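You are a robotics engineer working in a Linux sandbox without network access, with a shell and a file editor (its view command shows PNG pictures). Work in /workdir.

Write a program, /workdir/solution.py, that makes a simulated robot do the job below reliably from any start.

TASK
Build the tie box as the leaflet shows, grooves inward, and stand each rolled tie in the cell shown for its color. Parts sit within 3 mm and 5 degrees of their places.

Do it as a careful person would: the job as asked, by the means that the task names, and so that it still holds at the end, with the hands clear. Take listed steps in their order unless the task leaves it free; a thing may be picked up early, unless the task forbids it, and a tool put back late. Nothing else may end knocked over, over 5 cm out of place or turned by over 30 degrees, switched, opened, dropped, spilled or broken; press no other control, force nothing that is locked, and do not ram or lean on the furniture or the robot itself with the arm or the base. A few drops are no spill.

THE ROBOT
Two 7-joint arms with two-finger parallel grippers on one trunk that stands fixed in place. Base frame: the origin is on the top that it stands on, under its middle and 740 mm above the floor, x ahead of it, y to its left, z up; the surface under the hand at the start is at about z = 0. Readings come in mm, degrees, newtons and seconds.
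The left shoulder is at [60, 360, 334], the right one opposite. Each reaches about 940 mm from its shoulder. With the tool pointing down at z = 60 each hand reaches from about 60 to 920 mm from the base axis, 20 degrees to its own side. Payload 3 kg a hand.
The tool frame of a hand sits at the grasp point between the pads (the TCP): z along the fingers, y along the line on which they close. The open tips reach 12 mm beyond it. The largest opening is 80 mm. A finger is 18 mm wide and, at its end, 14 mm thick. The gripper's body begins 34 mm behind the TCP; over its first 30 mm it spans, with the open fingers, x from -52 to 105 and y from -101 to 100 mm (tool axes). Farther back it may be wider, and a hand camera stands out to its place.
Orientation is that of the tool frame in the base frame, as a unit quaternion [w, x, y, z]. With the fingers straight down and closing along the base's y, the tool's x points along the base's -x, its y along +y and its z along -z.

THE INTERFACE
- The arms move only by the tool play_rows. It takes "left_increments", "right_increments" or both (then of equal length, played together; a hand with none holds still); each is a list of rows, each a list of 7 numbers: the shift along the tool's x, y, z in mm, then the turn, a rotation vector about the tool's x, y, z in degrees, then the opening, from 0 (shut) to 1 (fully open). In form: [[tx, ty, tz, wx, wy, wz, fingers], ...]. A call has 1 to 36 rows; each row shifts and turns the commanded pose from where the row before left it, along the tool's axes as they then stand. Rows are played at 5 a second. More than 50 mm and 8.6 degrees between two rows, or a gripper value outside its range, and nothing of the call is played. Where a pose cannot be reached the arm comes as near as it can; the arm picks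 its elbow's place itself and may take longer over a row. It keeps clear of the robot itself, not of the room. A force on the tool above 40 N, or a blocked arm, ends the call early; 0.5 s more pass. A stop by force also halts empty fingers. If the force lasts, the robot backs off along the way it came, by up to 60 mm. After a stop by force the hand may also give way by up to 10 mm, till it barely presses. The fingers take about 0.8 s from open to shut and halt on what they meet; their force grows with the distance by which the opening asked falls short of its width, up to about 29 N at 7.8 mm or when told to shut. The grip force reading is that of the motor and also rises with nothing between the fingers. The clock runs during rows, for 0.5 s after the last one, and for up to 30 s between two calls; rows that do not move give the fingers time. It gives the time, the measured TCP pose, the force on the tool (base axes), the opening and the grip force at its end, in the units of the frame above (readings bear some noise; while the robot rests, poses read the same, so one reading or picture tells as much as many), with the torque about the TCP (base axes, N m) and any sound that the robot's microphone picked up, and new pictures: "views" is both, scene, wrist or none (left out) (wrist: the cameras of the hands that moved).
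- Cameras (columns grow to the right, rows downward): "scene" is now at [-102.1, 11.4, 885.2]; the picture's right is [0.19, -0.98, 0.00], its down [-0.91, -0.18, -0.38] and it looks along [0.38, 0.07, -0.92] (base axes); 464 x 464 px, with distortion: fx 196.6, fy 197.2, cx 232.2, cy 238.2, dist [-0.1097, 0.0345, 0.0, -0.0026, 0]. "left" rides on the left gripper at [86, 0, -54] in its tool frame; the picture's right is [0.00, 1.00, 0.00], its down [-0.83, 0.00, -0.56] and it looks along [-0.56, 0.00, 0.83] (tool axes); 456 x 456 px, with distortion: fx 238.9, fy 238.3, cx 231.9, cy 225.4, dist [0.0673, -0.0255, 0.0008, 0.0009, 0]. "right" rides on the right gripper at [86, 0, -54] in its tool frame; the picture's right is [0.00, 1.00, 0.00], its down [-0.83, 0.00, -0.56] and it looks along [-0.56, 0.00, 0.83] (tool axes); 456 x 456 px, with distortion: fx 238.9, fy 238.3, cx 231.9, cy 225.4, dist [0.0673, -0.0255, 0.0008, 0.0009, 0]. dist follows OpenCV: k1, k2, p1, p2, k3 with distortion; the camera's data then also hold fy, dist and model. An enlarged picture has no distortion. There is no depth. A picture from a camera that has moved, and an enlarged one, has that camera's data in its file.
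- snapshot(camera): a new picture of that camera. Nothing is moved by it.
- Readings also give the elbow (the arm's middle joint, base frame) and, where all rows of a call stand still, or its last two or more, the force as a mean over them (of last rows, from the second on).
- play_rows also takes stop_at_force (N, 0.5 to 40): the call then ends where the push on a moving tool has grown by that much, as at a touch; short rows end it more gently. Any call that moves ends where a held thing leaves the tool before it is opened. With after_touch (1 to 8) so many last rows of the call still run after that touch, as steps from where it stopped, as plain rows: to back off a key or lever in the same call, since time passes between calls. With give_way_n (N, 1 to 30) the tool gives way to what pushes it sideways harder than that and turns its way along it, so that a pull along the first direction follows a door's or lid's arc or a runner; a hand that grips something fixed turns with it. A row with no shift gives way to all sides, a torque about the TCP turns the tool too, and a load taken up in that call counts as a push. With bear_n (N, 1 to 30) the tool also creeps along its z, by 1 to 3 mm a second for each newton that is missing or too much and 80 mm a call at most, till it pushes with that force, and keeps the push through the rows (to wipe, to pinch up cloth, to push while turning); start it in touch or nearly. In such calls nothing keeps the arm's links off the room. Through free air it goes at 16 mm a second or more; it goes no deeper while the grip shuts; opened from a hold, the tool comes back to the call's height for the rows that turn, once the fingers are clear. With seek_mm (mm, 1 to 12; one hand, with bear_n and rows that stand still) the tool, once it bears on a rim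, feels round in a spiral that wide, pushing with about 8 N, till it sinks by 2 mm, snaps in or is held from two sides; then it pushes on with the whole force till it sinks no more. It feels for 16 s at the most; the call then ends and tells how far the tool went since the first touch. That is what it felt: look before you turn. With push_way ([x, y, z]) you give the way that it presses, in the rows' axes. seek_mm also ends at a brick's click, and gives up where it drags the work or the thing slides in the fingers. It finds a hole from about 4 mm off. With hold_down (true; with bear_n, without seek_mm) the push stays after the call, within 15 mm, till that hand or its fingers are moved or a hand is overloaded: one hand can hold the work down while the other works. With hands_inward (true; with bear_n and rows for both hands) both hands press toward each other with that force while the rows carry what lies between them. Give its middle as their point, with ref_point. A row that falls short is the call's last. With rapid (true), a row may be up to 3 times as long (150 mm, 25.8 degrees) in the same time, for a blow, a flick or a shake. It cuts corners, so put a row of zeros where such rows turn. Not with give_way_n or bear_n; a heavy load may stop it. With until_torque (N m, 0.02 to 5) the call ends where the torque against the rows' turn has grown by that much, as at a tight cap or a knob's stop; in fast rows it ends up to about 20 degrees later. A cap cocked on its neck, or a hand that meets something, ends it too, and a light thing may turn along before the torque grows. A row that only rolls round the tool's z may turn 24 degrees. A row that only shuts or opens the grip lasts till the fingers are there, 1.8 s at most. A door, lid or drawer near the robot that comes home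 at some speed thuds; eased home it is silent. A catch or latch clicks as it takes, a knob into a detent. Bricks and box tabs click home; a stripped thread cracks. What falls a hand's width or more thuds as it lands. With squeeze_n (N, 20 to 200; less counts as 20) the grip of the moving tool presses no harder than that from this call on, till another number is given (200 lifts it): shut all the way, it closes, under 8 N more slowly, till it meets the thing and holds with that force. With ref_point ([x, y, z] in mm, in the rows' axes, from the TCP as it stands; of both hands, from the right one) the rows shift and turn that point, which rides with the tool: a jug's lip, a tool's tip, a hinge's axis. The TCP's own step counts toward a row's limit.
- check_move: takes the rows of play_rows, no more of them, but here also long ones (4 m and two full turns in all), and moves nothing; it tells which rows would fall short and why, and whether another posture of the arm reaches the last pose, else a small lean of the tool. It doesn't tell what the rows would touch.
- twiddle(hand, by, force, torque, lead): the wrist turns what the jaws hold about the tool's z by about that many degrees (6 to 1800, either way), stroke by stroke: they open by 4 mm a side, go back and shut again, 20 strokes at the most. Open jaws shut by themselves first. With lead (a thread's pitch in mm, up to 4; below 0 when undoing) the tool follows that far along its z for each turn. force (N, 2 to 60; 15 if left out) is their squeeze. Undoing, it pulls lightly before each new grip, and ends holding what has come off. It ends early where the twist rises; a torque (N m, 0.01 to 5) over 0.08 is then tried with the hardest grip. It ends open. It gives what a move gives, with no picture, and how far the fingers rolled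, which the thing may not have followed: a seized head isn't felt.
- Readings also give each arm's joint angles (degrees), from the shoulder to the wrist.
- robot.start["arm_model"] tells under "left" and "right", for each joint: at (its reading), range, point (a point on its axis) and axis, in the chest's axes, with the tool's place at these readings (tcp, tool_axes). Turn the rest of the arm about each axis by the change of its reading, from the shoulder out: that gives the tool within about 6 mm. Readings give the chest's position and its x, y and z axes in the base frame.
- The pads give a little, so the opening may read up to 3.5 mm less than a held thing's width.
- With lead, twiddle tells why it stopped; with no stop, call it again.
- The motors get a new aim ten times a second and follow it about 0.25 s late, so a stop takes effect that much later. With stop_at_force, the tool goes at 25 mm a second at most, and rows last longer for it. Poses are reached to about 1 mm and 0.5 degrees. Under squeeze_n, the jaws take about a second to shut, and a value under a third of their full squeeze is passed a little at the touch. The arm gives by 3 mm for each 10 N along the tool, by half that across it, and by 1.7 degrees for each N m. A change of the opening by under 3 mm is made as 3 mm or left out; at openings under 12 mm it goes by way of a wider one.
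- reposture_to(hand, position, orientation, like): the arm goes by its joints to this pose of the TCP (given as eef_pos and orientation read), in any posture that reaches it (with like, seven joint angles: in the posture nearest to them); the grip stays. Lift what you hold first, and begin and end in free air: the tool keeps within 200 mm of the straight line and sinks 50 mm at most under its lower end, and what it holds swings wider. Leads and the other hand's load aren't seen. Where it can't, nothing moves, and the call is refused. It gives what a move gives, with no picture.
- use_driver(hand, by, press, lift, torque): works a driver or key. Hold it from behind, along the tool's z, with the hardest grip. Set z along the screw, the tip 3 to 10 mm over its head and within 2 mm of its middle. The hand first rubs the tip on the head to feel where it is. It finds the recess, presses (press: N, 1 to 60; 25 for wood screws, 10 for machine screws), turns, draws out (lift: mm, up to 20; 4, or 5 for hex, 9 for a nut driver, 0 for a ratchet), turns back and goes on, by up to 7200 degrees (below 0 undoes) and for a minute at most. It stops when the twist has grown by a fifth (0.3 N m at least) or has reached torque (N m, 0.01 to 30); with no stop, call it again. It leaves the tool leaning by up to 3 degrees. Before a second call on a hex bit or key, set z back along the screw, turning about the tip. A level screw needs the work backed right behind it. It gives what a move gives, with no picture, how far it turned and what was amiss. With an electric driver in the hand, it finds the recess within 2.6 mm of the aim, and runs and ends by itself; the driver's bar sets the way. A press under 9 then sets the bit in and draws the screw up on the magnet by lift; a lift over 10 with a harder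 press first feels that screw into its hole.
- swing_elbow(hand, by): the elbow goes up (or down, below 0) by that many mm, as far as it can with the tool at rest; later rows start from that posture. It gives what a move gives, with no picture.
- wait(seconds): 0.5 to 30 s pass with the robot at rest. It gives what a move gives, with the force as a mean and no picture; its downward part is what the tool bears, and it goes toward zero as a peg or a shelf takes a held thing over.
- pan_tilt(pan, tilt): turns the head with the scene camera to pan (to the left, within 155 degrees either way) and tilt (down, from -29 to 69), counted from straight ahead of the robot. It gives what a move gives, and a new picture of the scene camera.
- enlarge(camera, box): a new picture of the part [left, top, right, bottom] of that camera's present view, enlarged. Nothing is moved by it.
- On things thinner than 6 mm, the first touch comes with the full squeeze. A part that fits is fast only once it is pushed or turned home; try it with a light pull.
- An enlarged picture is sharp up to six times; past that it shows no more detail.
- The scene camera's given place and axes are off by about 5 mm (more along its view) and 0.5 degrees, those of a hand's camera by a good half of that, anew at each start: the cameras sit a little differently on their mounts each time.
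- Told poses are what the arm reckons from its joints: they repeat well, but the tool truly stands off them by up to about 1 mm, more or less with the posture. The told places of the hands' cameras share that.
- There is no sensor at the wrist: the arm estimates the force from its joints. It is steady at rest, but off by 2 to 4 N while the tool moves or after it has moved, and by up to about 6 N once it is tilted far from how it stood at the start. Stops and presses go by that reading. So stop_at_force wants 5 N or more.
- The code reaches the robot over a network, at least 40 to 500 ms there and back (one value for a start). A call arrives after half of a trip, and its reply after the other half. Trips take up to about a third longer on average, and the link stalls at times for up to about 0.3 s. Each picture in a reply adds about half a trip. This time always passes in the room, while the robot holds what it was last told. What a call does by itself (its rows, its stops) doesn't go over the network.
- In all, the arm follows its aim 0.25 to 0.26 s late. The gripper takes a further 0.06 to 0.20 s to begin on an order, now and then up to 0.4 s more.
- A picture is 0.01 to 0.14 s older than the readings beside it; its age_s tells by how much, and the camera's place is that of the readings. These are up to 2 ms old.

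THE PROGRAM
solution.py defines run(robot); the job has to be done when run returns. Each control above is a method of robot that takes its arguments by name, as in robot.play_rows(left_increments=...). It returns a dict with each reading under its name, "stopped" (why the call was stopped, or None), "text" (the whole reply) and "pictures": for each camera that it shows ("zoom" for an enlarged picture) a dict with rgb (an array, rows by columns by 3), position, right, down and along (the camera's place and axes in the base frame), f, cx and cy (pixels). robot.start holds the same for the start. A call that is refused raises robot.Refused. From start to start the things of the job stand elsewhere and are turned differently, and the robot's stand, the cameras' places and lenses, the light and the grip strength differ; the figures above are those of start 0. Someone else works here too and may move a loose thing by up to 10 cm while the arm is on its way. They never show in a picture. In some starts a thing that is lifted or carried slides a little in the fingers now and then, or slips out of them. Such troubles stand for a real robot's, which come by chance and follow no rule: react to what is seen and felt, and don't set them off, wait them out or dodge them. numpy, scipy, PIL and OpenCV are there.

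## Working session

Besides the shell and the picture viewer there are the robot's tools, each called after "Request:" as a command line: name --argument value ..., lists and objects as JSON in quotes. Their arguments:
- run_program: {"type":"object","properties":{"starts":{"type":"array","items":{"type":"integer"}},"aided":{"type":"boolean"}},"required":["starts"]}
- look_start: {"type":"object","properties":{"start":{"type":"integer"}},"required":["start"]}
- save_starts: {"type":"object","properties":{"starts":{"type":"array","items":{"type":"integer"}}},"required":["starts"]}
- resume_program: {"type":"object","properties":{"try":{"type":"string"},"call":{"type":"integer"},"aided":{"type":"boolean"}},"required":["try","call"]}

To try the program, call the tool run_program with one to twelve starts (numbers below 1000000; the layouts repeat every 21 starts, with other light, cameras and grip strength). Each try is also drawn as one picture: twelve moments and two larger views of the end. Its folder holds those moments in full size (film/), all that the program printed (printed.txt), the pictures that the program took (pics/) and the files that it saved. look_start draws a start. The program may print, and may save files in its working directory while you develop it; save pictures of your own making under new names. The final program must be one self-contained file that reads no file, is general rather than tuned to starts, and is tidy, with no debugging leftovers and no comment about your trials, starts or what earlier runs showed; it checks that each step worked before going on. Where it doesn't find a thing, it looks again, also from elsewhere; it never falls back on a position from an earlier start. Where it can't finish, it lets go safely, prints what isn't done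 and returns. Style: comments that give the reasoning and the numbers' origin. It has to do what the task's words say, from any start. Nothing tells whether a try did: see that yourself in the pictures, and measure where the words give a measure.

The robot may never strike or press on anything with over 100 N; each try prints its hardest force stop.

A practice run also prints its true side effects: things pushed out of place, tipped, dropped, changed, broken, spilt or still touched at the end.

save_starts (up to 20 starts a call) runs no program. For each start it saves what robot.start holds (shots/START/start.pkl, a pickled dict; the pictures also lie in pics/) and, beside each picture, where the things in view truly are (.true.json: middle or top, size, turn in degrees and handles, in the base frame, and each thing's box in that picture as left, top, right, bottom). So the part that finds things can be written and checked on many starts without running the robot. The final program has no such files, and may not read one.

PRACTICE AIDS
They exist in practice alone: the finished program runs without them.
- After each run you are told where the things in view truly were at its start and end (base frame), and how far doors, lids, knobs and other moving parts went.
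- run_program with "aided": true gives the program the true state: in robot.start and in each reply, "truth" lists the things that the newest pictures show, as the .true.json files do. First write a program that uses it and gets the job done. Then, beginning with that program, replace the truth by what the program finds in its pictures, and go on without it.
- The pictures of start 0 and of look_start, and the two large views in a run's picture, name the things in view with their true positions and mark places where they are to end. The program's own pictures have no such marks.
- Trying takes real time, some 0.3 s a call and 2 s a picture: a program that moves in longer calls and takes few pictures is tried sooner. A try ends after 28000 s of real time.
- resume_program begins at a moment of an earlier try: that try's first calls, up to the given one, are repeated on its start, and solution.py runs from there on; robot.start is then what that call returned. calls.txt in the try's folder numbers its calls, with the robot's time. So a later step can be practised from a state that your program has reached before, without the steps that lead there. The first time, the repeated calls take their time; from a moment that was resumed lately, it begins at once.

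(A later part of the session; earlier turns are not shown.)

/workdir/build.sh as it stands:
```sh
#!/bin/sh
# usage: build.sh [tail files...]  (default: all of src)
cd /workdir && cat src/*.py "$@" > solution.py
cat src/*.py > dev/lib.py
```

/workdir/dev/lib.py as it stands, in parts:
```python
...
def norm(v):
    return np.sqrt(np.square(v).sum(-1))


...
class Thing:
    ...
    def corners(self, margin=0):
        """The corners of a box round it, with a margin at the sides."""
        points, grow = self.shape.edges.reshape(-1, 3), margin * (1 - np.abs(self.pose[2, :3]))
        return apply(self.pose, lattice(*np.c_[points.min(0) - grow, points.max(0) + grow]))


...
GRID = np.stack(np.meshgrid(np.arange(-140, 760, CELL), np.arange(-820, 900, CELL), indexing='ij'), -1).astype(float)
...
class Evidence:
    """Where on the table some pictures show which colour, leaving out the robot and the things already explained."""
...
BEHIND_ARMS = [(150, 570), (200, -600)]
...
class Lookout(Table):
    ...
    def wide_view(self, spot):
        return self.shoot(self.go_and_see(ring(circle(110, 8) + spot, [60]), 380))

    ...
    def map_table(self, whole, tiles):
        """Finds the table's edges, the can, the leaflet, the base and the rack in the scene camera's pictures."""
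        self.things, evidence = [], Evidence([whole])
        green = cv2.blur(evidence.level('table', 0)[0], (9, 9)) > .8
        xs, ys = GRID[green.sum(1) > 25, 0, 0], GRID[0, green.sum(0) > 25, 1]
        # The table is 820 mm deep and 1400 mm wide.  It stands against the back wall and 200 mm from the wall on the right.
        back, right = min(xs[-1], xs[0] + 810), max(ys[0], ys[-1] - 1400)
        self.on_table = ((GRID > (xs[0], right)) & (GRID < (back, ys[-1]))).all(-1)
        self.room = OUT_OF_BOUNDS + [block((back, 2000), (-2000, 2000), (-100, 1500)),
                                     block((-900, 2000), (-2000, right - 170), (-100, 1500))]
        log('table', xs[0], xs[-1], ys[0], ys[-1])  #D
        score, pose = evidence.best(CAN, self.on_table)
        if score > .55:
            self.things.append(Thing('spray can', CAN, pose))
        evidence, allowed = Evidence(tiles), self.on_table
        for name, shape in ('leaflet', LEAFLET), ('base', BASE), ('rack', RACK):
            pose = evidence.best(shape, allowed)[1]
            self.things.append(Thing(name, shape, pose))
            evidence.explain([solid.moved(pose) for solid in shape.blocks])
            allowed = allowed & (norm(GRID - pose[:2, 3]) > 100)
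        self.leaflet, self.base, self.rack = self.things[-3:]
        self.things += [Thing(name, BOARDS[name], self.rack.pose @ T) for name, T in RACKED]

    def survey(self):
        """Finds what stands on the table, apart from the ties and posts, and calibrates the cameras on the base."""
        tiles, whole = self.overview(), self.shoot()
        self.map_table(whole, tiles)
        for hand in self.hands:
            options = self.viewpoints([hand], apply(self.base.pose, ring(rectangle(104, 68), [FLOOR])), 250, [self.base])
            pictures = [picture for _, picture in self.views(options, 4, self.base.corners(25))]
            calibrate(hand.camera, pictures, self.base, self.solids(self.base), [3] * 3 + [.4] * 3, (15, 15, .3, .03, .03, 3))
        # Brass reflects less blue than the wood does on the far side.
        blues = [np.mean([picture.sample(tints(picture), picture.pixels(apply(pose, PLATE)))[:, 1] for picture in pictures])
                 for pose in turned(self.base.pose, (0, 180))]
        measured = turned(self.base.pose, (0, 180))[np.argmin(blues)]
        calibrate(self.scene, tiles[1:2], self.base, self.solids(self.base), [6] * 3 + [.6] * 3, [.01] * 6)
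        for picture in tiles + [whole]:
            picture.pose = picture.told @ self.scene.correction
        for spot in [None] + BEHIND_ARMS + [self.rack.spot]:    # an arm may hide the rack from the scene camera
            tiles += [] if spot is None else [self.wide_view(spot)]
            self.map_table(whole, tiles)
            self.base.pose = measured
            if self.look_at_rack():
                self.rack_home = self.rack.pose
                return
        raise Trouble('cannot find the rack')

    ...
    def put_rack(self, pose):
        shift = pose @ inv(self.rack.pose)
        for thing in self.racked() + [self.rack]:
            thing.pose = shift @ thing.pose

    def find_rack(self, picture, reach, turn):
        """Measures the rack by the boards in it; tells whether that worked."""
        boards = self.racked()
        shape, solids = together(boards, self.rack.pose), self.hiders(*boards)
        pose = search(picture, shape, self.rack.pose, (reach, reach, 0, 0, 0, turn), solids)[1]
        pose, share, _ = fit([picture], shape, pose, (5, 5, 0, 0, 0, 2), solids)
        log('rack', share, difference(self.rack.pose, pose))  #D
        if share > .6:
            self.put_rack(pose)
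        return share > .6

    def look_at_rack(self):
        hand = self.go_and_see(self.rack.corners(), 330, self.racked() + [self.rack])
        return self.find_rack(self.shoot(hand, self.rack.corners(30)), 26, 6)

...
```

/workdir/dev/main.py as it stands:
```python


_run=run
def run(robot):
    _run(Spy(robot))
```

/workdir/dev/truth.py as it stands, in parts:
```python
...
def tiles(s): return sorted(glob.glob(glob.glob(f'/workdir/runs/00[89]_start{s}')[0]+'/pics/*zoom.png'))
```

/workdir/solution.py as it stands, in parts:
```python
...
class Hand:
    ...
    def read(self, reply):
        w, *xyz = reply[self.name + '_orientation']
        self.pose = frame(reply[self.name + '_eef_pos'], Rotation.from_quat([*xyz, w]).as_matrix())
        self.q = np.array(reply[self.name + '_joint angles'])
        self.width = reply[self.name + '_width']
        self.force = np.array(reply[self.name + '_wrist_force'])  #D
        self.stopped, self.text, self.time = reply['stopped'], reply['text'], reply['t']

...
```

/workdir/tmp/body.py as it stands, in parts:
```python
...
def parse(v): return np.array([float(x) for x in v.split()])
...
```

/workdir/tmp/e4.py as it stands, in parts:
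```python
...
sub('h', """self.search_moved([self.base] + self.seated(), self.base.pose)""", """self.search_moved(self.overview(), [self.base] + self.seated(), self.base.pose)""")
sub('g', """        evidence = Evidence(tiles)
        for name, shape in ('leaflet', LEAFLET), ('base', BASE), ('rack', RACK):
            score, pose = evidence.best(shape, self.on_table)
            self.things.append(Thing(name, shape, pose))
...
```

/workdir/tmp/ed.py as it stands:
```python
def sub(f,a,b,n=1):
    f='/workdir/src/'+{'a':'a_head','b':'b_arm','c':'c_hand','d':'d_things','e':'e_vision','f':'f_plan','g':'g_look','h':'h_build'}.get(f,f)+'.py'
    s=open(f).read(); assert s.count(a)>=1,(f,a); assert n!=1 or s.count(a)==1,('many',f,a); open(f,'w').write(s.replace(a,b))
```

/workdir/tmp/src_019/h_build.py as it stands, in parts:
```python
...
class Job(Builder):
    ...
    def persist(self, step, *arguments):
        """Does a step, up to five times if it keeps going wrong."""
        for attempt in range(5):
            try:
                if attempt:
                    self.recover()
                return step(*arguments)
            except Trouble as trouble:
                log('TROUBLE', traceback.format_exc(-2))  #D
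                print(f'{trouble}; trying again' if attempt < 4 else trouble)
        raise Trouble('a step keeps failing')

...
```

```bash
cd /workdir/tmp && cat > e1.py <<'E'
from ed import sub
sub('g','''        evidence, allowed = Evidence(tiles), self.on_table
''','''        evidence = Evidence(tiles)
        allowed = self.on_table & np.all([norm(GRID - hand.arm.shoulder[:2]) > 125 for hand in self.hands], 0)    # clear of the feet
''')
sub('g','''        for spot in [None] + BEHIND_ARMS + [self.rack.spot]:    # an arm may hide the rack from the scene camera
            tiles += [] if spot is None else [self.wide_view(spot)]
            self.map_table(whole, tiles)
            self.base.pose = measured
            if self.look_at_rack():
''','''        for attempt in range(5):
            if attempt:    # an arm may hide the rack from the scene camera
                tiles.append(self.wide_view((BEHIND_ARMS + [self.rack.spot] * 2)[attempt - 1]))
            self.map_table(whole, tiles)
            self.base.pose = measured
            if self.look_at_rack(.8):
''')
sub('g','''    def find_rack(self, picture, reach, turn):
        """Measures the rack by the boards in it; tells whether that worked."""''','''    def find_rack(self, picture, reach, turn, enough=.6):
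        """Measures the rack by the boards in it; tells whether `enough` of their edges are where that puts them."""''')
sub('g','''        if share > .6:
            self.put_rack(pose)
        return share > .6

    def look_at_rack(self):''','''        if share > enough:
            self.put_rack(pose)
        return share > enough

    def look_at_rack(self, enough=.6):''')
sub('g','''self.rack.corners(30)), 26, 6)''','''self.rack.corners(30)), 26, 6, enough)''')
E
python e1.py; cd ..; grep -n 'shift rack' -A28 runs/042_start20/log.txt | cut -c1-220; cat src/h_build.py
```

```text
401:===== shift rack [  6.95  39.39   0.     0.    -0.   -20.  ] ('left', array([167.55, 680.26,  48.  ]), array([-78.18,  -3.8 ,   7.19, 167.23,   1.67,  16.54, -98.  ]))
402-#295 t549 rows l 2 [-87.5 765.5 425.6] F [ 2.8 -0.9 -0.8] T [ 0.29  0.18 -0.08] w 16.1 left joints allow a turn about the tool's z of: [220.0, -120.0] 
403-#296 t552 rep r [ 423. -392.  454.] [ -5. -36.  -0. 135.   0.  80.   0.]  
404-#298 t556 rep l [ 58. 787. 241.] [-88. -12.  -2. 146.  -1.  48. -47.] OFF 4.3 
405-#299 t559 rep l [168. 680. 103.] [-71.  -4.  -1. 167.   0.  16. -97.] OFF 7.8 
406-#301 pic left [0, 0, 456, 456]
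407-rack 0.9630512514898689 [ 0.13 -0.24  0.    0.    0.   -0.02]
408-#302 t562 rows l 1 [167.8 680.1 102.4] F [-1.1 -0.8 -0.1] T [ 0.2  -0.14 -0.08] w 16.1 left joints allow a turn about the tool's z of: [110.0, -220.0] 
409-#303 t566 rows l 3 [167.5 679.8  48.5] F [ 0.7 -1.9  0.2] T [ 0.23 -0.02 -0.01] w 16.1 left joints allow a turn about the tool's z of: [160.0, -270.0] 
410-#304 t567 rows l 2 [167.5 679.8  48.5] F [ 1.3 -1.7  0.6] T [ 0.22  0.   -0.05] w 9.1 left joints allow a turn about the tool's z of: [160.0, -270.0] 
411-gripped 9.1 [ 0.03 -0.2  -0.5  -0.03 -0.11 -0.01] [ 1.3 -1.7  0.6]
412-#305 t571 rows l 13 [224.7 695.5  48.5] F [-1.  -1.7 -2.4] T [ 0.31 -0.05  0.13] w 9.1 left joints allow a turn about the tool's z of: [150.0, -280.0] 
413-#306 t572 rows l 2 [224.6 695.5  48.4] F [-0.6 -1.6 -2.3] T [ 0.3  -0.07  0.11] w 16.1 left joints allow a turn about the tool's z of: [150.0, -280.0] 
414-#307 t574 rows l 3 [224.6 695.  102.9] F [ 0.4 -2.  -2.2] T [0.28 0.03 0.04] w 16.1 left joints allow a turn about the tool's z of: [100.0, -220.0] 
415-#308 t577 rep l [221. 609. 282.] [-49. -34.   2. 158. -16.  71. -41.]  
416-#310 pic left [63, 0, 394, 331]
417-rack 0.920824295010846 [-6.4  -0.27  0.    0.    0.    0.46]
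418-SNAP 310 advance
419-===== long wall left 50 lean 0 [16.  0. 40.] [ 0. 73.] [-63.  -7.   1. 168.   0.  18.  73.] [ 38.  -4.  -0. 160.  -0.  24. -53.]
420-#311 t584 rows l 2 [221.2 608.6 281.8] F [-1.3 -1.7 -0.1] T [ 0.13 -0.03 -0.17] w 16.1 left joints allow a turn about the tool's z of: [220.0, -220.0] 
421-#312 t587 rep l [238. 634. 188.] [-58. -20.   3. 163.  -7.  45.  15.]  
422-#313 t589 rep l [217. 652. 112.] [-67.  -7.   6. 169.   3.  18.  72.] OFF 4.4 
423-#315 pic left [0, 0, 456, 456]
424-rack 0.8721058434399118 [ 0.58 -0.47  0.   -0.    0.    0.1 ]
425-#316 pic left [38, 0, 412, 374]
426-  locate long wall 0.99 True [205.35 662.96] [-0.    0.18 -0.12]
427-#317 t594 rows l 1 [216.6 651.  111.9] F [-0.1 -0.3 -0.8] T [0.19 0.06 0.05] w 16.1 left joints allow a turn about the tool's z of: [330.0, -50.0] 
428-#318 t597 rows l 4 [216.9 652.2  48.4] F [ 0.1 -1.6  0.8] T [ 0.2  -0.03  0.07] w 16.1 left joints allow a turn about the tool's z of: [330.0, -100.0] 
429-#319 t599 rows l 2 [216.7 652.   48.4] F [ 0.2 -1.5  0.8] T [ 0.22 -0.01  0.07] w 9.1 left joints allow a turn about the tool's z of: [330.0, -100.0] 


# ---------------------------------------------------------------------------------------------- building

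def rim_of(shape):
    """How far above its place a part's foot meets what it goes into: peg, posts or walls."""
    return 14 if shape is POST else 60 if shape.thickness == 9 else 50


def ends_of(shape):
    return lattice((-shape.half[0], shape.half[0]), [0], [0])


def between_pads(shape, T):
    """The nearest pose to T, in the tool frame, in which a part lies flat and midway between the pads."""
    across = T[:3, :3] @ T[1, :3].round()
    R = Rotation.from_rotvec(np.cross(across, (0, 1, 0))).as_matrix() @ T[:3, :3]
    return frame((T @ shape.middle)[:3, 3] * (1, 0, 1), R) @ inv(shape.middle)


# Offsets to try where a part catches: it has 0.5 mm of play to each side.
SIDEWAYS = 0, 0, .5, -.5, .9, -.9, 1.4, -1.4
AROUND = np.vstack([(0, 0), circle(.7, 4), circle(1.2, 8)[1::2], circle(1.4, 4)])
WORTH_ADJUSTING = .65    # of the task's tolerance; the rest is about what the measuring may be off by


class Builder(Lookout):
    """Takes parts and puts them into the box."""

    def seated(self):
        return [thing for thing in self.things if thing.seat is not None]

    def put_base(self, pose):
        self.base.pose = pose
        for thing in self.seated():
            thing.pose = pose @ thing.seat

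    def find_box(self, picture, reach=0, least=.5):
        """Measures the base with all that is built on it as one piece; tells whether `least` of its edges agree.

        The box has many edges side by side, so a move of up to `reach` mm is believed only if it fits clearly better.
        """
        parts = [self.base] + [thing for thing in self.seated() if not thing.shape.round]
        shape, solids, guesses = together(parts, self.base.pose), self.hiders(*parts), [self.base.pose]
        if reach:
            guesses.append(search(picture, shape, level(self.base.pose), (reach, reach, 0, 0, 0, reach / 3), solids)[1])
        # Height and tilt are left as free as the arm's told pose is unsure.
        fits = [fit([picture], shape, guess, (3, 3, .4, .08, .08, .3), solids, level(guess)) for guess in guesses]
        pose, share, _ = fits[-1] if fits[-1][2] > 1.1 * fits[0][2] else fits[0]
        log('  box %.2f %d' % (share, _), difference(self.base.pose, pose), 'z %.2f tilt %.2f' % (pose[2, 3], tilt_of(pose)))  #D
        if share > least:
            self.put_base(pose)
        return share > least

    def find_load(self, hand, picture, reach=0):
        """Measures how the held part lies between the pads; tells whether that worked.

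        It turns there under a light touch but hardly slides, and seen from above the two look much alike.
        So a slide, of up to `reach` mm, is believed only where it explains the picture clearly better.

        Of a board on edge only the outline shows well.  The light on its rounded edges makes its slope seem up to
        3 degrees off, but always by the same; so that error is noted while the board has not yet touched anything.
        """
        shape, solids = hand.held.shape, self.hiders(hand.held)
        on_edge = shape.long and hand.span == shape.thickness
        model = shape.outline(apply(inv(hand.gripped), CAMERA)) if on_edge else shape
        if on_edge and hand.slope_error is None:
            pose = fit([picture], model, hand.pose @ hand.gripped, (.4, .3, 0, .1, 0, .1), solids)[0]
            hand.gripped = hand.in_hand = between_pads(shape, inv(hand.pose) @ pose)
        model = together([Thing(hand.held.name, model, hand.gripped)], np.eye(4))    # so that it turns about the pads
        start = hand.pose @ frame(R=rot(1, hand.slope_error or 0)) @ hand.in_hand @ inv(hand.gripped)
        (pose, share, length), slid = fit([picture], model, start, (.15, .3, .15, .1, 3, .1), solids, hand.pose), False
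        if reach and not (on_edge and share > .5):
            for guess in [start] + [search(picture, model, start, (r, 0, r, 0, r, 0), solids)[1] for r in (reach / 2, reach)]:
                prior = hand.pose @ motion(difference(hand.pose, guess) * (1, 0, 1, 0, 1, 0))
                other = fit([picture], model, guess, (3, .3, 3, .1, 3, .1), solids, prior)
                if other[2] > (1 if slid else 1.1) * length:
                    (pose, share, length), slid = other, True
        log('  load %.2f %d' % (share, length), difference(hand.pose, pose), hand.slope_error and '%.1f' % hand.slope_error, 'SLID' * slid)  #D
        if share > .5:
            if slid or hand.slope_error is None:
                hand.slope_error = np.clip(difference(hand.pose, pose)[4], -3, 3) if on_edge and not slid else 0
            hand.in_hand = frame(R=rot(1, -hand.slope_error)) @ inv(hand.pose) @ pose @ hand.gripped
            if slid:
                hand.gripped = between_pads(shape, hand.in_hand)
        return share > .5

    def find_seat(self, thing, picture):
        """Measures how a part sits in the box.  Returns how well it shows: over 0.6 if well, under 0.4 if it is gone."""
        solids = self.hiders(thing)
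        if thing.shape.round:
            pose, score = find_roll(picture, thing.pose, 10, solids)
            score *= 1.5
        else:
            # Height and lean hardly show from above, so they are held at those of a part that is home.
            pose, score, length = fit([picture], thing.shape, thing.pose, (1, 1, .05, .1, .05, 2), solids,
                                      self.base.pose @ level(thing.seat, FLOOR))
            score = min(score, length / 160)
        if score > .6:
            thing.pose, thing.seat = pose, inv(self.base.pose) @ pose
        log('  seat', thing.name, '%.2f' % score, score > .6, difference(thing.place, thing.seat))  #D
        return score

    def inspect(self):
        """Measures each part of the box from above, and from other sides those that are not seen well."""
        scores, found = dict.fromkeys(self.seated(), 0), False
        for rank in range(4):
            hand = self.go_and_see(apply(self.base.pose, ring(PEGS, (FLOOR, 72))), 270, [self.base] + self.seated(), rank)
            picture = self.shoot(hand, apply(self.base.pose, ring(rectangle(140, 105), (0, 72))))
            # If the box has been moved, the felt's edges may pass for the base's; so at first only a very good fit counts.
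            if self.find_box(picture, 6, .55 if rank else .72) or self.find_box(picture, 15, .72):
                scores, found = {thing: max(score, self.find_seat(thing, picture)) for thing, score in scores.items()}, True
                self.put_base(level(self.base.pose))
                if min(scores.values(), default=1) > .6:
                    return
            else:
                self.put_base(self.search_moved(self.overview(), [self.base] + self.seated(), self.base.pose))
        if not found:
            raise Trouble('cannot find the box')
        for thing, score in scores.items():
            if score < .45:
                self.forget(thing)

    def fitted(self, shape, place):
        """Where a part enters best, given how the parts that it goes into really stand."""
        if shape is POST:    # outward within its play, which leaves the walls more room
            return place @ frame((-.25, -.25, 0))
        if shape.round:
            return place
        ends = apply(place, ends_of(shape) + (0, 0, 50))
        for end in ends:
            holder = min(self.seated(), key=lambda thing: thing.shape.hull[0].moved(thing.place).distance(end))
            end[:] = apply(holder.seat @ inv(holder.place), end)
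        return upright(*ends.mean(0)[:2], FLOOR, np.degrees(np.arctan2(*(ends[1] - ends[0])[1::-1])))

    def home(self, shape, place):
        """Where a part is pushed home.  A board draws its holders to the middle of their play, but a cross divider
        has to meet the slot of the long one."""
        if shape is BOARDS['cross divider']:
            long, = self.named('long divider')
            return frame((long.seat @ inv(long.place) @ place - place)[:3, 3] * (1, 1, 0)) @ place
        return place if shape.long else self.fitted(shape, place)

    def take(self, thing, move):
        """Picks a part up as planned; False if things turn out to stand so that the plan no longer holds."""
        hand, shape, width = move.hand, thing.shape, span(thing.shape, move.grip)
        hand.grip(opening(shape, move.grip))
        self.travel(hand, move.pick[0])
        picture = self.shoot(hand)
        self.take_stock(hand, [picture])
        if thing in self.racked() and not self.find_rack(picture, 4, 1):
            self.search_rack()
            return False
        if thing not in self.things or not self.confirm(hand, thing):
            return False
        source = most_like(shape, thing.pose, move.source)
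        grasp, off = source @ move.grip, difference(move.source, source)
        above = frame((move.pick[1] - move.source @ move.grip)[:3, 3]) @ grasp
        way = np.array([grasp + share * (above - grasp) for share in (0, .2, .4, .7, 1)])
        if norm(off[:3]) > 15 or norm(off[3:]) > 8 or self.space(hand, hand.width, [thing]).hand_gap(way).min() < -1:
            return False
        if by_edges(shape, move.grip):    # they are thin, so the fingertips go down to what it lies on
            grasp = grasp @ frame((0, 0, 2.5))
        if not self.close_on(hand, above, grasp, width):
            self.forget(thing)
            return False
        self.things.remove(thing)
        hand.hold(thing, between_pads(shape, inv(hand.pose) @ source), width)
        hand.move(above)
        return True

    @staticmethod
    def close_on(hand, above, grasp, width):
        """Comes down from `above` and grips something of that width; False, and back up, if that is not what it meets."""
        before = hand.opening
        hand.move(above)
        hand.trim(.5)
        if hand.move(grasp, stop_at_force=8) or norm((hand.pose - grasp)[:3, 3]) < 5:
            hand.grip(0)
            log('gripped', hand.width, difference(grasp, hand.pose), hand.force)  #D
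            if abs(hand.width - width + 1) < 3:
                return True
            hand.grip(before)
        log('MISSED', difference(grasp, hand.pose))  #D
        hand.move(above)
        return False

    def let_go(self, hand, pose, lift):
        """Leaves the held part at that pose and withdraws by the shift `lift`."""
        thing, hand.held = hand.held, None
        thing.pose = pose
        self.things.append(thing)
        hand.grip(hand.span + LET_GO)
        hand.move(frame(lift) @ hand.aim)

    def watch_load(self, hand, reach=0):
        """Measures the held part anew, and returns the picture of the whole view."""
        if hand.has_lost_its_part():
            raise Trouble(f'the {hand.held.name} has slipped out')
        picture = self.shoot(hand)
        # A tie has no sharp outline, and with 7 mm of room to each side its pose at the grip is good enough.
        if not (hand.held.shape.round or self.find_load(hand, picture, reach) or self.find_load(hand, picture, 12)):
            raise Trouble(f'lost sight of the {hand.held.name}')
        if norm(difference(hand.taken, hand.in_hand)[3:]) > 14:    # the hand would have to lean too far to make up for it
            raise Trouble(f'the {hand.held.name} has turned in the fingers')
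        return picture

    def watch(self, hand, reach=0):
        """Measures the held part and the box in one picture, so that errors of the arm and camera cancel."""
        picture = self.watch_load(hand, reach)
        if not (self.find_box(picture, reach) or self.find_box(picture, 10)):
            raise Trouble('lost sight of the box')

    def offset(self, hand, seat, point):
        """How far a point of the held part is from where it would be at `seat`, in the part's axes."""
        return apply(inv(self.base.pose @ seat) @ hand.pose @ hand.in_hand, point) - point

    def carry(self, hand, *seats, **options):
        """Moves the held part through these poses in the base's frame."""
        return hand.move(*[self.base.pose @ seat @ inv(hand.in_hand) for seat in seats], **options)

    def hover(self, hand, path, point, tolerances):
        """Brings a point of the held part just above the rim; path(h) is the part's pose with that point h above it.

        The joints stick and slip, which scatters each approach by about 0.3 mm.  So it is repeated till one is good,
        always from above, since the joints then do not jump as they go on downward.
        """
        for _ in range(12):
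            self.carry(hand, *map(path, (9, 6, 4, 2.5)))
            if (np.abs(self.offset(hand, path(2.5), point)) < tolerances).all():
                self.watch(hand)
                if (np.abs(self.offset(hand, path(2.5), point)) < tolerances).all():
                    return
            log('  hover', self.offset(hand, path(2.5), point))  #D
            hand.trim(.5)

    def enter(self, hand, path, point, tolerances, nudges):
        """Pecks till a point of the held part has gone past the rim; path(h) is its pose with that point h above it."""
        for nudge in nudges:
            def nudged(height):
                return path(height) @ frame((*nudge, 0))

            self.hover(hand, nudged, point, tolerances)
            before = self.offset(hand, path(0), point)  #D
            self.carry(hand, nudged(-5.5), stop_at_force=8)
            self.watch(hand)
            after = self.offset(hand, path(0), point)  #D
            log('PECK', hand.held.name, np.array(point), nudge, before, after, 'IN' if after[2] < -2.8 else 'BLOCKED', hand.force)  #D
            if self.offset(hand, path(0), point)[2] < -2.8:
                return
            self.carry(hand, nudged(6))
            self.watch(hand, 4)
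        raise Trouble(f'the {hand.held.name} does not go in')

    def enter_board(self, hand, rim):
        """Sets a board into its grooves one end at a time, since each has only 0.5 mm of play to either side.

        The far end, which the camera cannot see, goes in first and short of its groove's bottom.  It is then pushed
        against that bottom, whose post or wall yields a little, and that leaves the near end room to swing down.
        """
        half = hand.held.shape.half
        way = -np.sign(hand.in_hand[0, 0])
        far = way * np.array([half[0], 0, 0])

        def sloping(along, far_height, near_height):
            slope = way * np.degrees(np.arcsin((near_height - far_height) / 2 / half[0]))
            return rim @ frame(far + (way * along, 0, far_height), rot(1, slope)) @ frame(-far)

        nudges = [(0, side) for side in SIDEWAYS]
        self.enter(hand, lambda height: sloping(-half[1] / 2.8, height, height + 11), far, (.7, .25, 1), nudges)
        self.enter(hand, lambda height: sloping(.7, -5.5, height), -far, (.55, .25, 1), nudges)

    def lower(self, hand, seat):
        """Pushes the held part home.  Where it catches, as a cross divider does at its slot, the hand feels for the way."""
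        def height():    # straight below the pads, where it does not change if the part turns between them
            return self.offset(hand, seat, inv(hand.in_hand)[:3, 3] * (1, 0, 0))[2]

        shape = hand.held.shape
        for attempt in range(4):
            slowly = [z for z in (5, 3.5, 2, 1, 0, -1, -2) if z < height()]    # for a soft landing
            self.carry(hand, *[raised(seat, z) for z in (height(), *slowly)], stop_at_force=8)
            log('LOWER', '%.1f' % height(), hand.force, bool(hand.stopped))  #D
            if height() < (10 if shape.round else 1.2 + attempt):    # a tie may have slid down in the fingers unseen
                return
            self.watch_load(hand)
            log('  ends', self.offset(hand, seat, ends_of(hand.held.shape)).ravel())  #D
            ends = self.offset(hand, seat, ends_of(shape))[:, 2]
            if ends.max() > rim_of(shape) - 3 or np.ptp(ends) > 14:    # one end has stayed on the rim
                break
            hand.bear_down(hand.aim, seek_mm=2)
            log('SEEK', '%.1f' % height(), hand.force, hand.stopped)  #D
            self.watch_load(hand)
            log('  ends', self.offset(hand, seat, ends_of(hand.held.shape)).ravel())  #D
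            if height() < 1.2 + attempt:
                return
            # It goes on from where it has found its way, and is lifted a little so that it comes level again.
            seat = seat @ frame(self.offset(hand, seat, np.zeros(3)) * (1, 1, 0) / 2)
            self.carry(hand, raised(seat, height() + 3), stop_at_force=12)
        raise Trouble(f'the {hand.held.name} does not go home')

    def insert(self, hand, move, place):
        """Carries the held part to its place in the box and leaves it there; tells whether it then shows there."""
        thing, shape = hand.held, hand.held.shape
        self.travel(hand, move.place[0])
        self.watch(hand, 6)
        place = most_like(shape, place, inv(self.base.pose) @ move.target)
        rim, seat = raised(self.fitted(shape, place), rim_of(shape)), self.home(shape, place)
        if shape.long:
            self.enter_board(hand, rim)
        elif shape is POST:    # the peg's tip is tapered
            self.enter(hand, lambda height: raised(rim, height), np.zeros(3), (.6, .6, 1), 1.7 * AROUND)
        else:
            self.hover(hand, lambda height: raised(rim, height + 2), np.zeros(3), (.8, .8, 2))
        self.lower(hand, seat)
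        thing.place, thing.seat = place, seat
        self.let_go(hand, self.base.pose @ seat, (move.place[1] - move.target @ move.grip)[:3, 3])
        return self.review(hand, thing)

    def review(self, hand, thing):
        """Measures a part of the box from just above it; tells whether it shows well."""
        picture = self.shoot(hand)
        seen = self.find_box(picture, 2) and self.find_seat(thing, picture) > .6
        self.put_base(level(self.base.pose))
        return seen

    @staticmethod
    def fault(thing):
        """How badly a part sits, as a share of the 3 mm and 5 degrees that the task allows."""
        off = difference(thing.place, thing.seat)
        return max(norm(off[:3]) / 3, norm(off[3:]) / 5)

    def adjust(self, thing):
        """Takes hold of a part that sits badly in the box and sets it right."""
        shape, goal = thing.shape, self.base.pose @ thing.place
        # The jaws close square to the part's place, which turns a twisted post back; there they stay over the walls.
        square = frame(thing.pose[:3, 3] + (0, 0, 13 * (shape is POST)), goal[:3, :3])
        grasps = [(cost, same @ grip) for cost, grip in grips(shape) for same in same_poses(shape, square)]
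        width = shape.thickness + LET_GO + 2 * (shape is POST)
        hand, grasp, (posture, above) = self.approach(grasps, width, [thing], 72)
        log('===== adjust', thing.name, hand and hand.name, difference(thing.place, thing.seat))  #D
        if hand is None:
            return
        hand.grip(width)
        self.travel(hand, posture)
        before = thing.pose
        self.review(hand, thing)
        grasp, above = (frame((thing.pose - before)[:3, 3]) @ pose for pose in (grasp, above))
        if self.fault(thing) < WORTH_ADJUSTING or not self.close_on(hand, above, grasp, shape.thickness):
            return
        shift = (self.base.pose @ thing.place - thing.pose)[:3, 3]
        if shape.round:
            hand.move(raised(grasp, 3), frame(shift + (0, 0, 3)) @ grasp)
        hand.move(frame(shift - (0, 0, 1.5)) @ grasp, step=1.5, stop_at_force=10)
        hand.grip(width)
        hand.move(frame(shift) @ above)
        thing.seat = thing.place
        self.put_base(self.base.pose)
        self.review(hand, thing)

    def tidy(self):
        """Checks every part of the box and sets right those that have used up most of their tolerance."""
        for last in False, False, False, True:
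            self.inspect()
            faulty = [thing for thing in self.seated() if self.fault(thing) > (1 if last else WORTH_ADJUSTING)]
            if not faulty:
                return
            if last:
                raise Trouble('not seated: ' + ', '.join(thing.name for thing in faulty))
            for thing in faulty:
                self.adjust(thing)
```

```bash
cd /workdir && ./build.sh dev/log.py dev/main.py && python -c "import ast;ast.parse(open('solution.py').read())" && cat tmp/dry.sh && nproc
```

```text
#!/bin/sh
# tmp/dry.sh P SEED : all layouts on two cores
cd /workdir; export OMP_NUM_THREADS=1
python dev/dry.py $1 $2 0 2 4 6 8 10 12 14 16 18 > tmp/d0.txt 2>&1 &
python dev/dry.py $1 $2 1 3 5 7 9 11 13 15 17 19 > tmp/d1.txt 2>&1; wait
cat tmp/d0.txt tmp/d1.txt | sort -n | cut -c1-250
2
```

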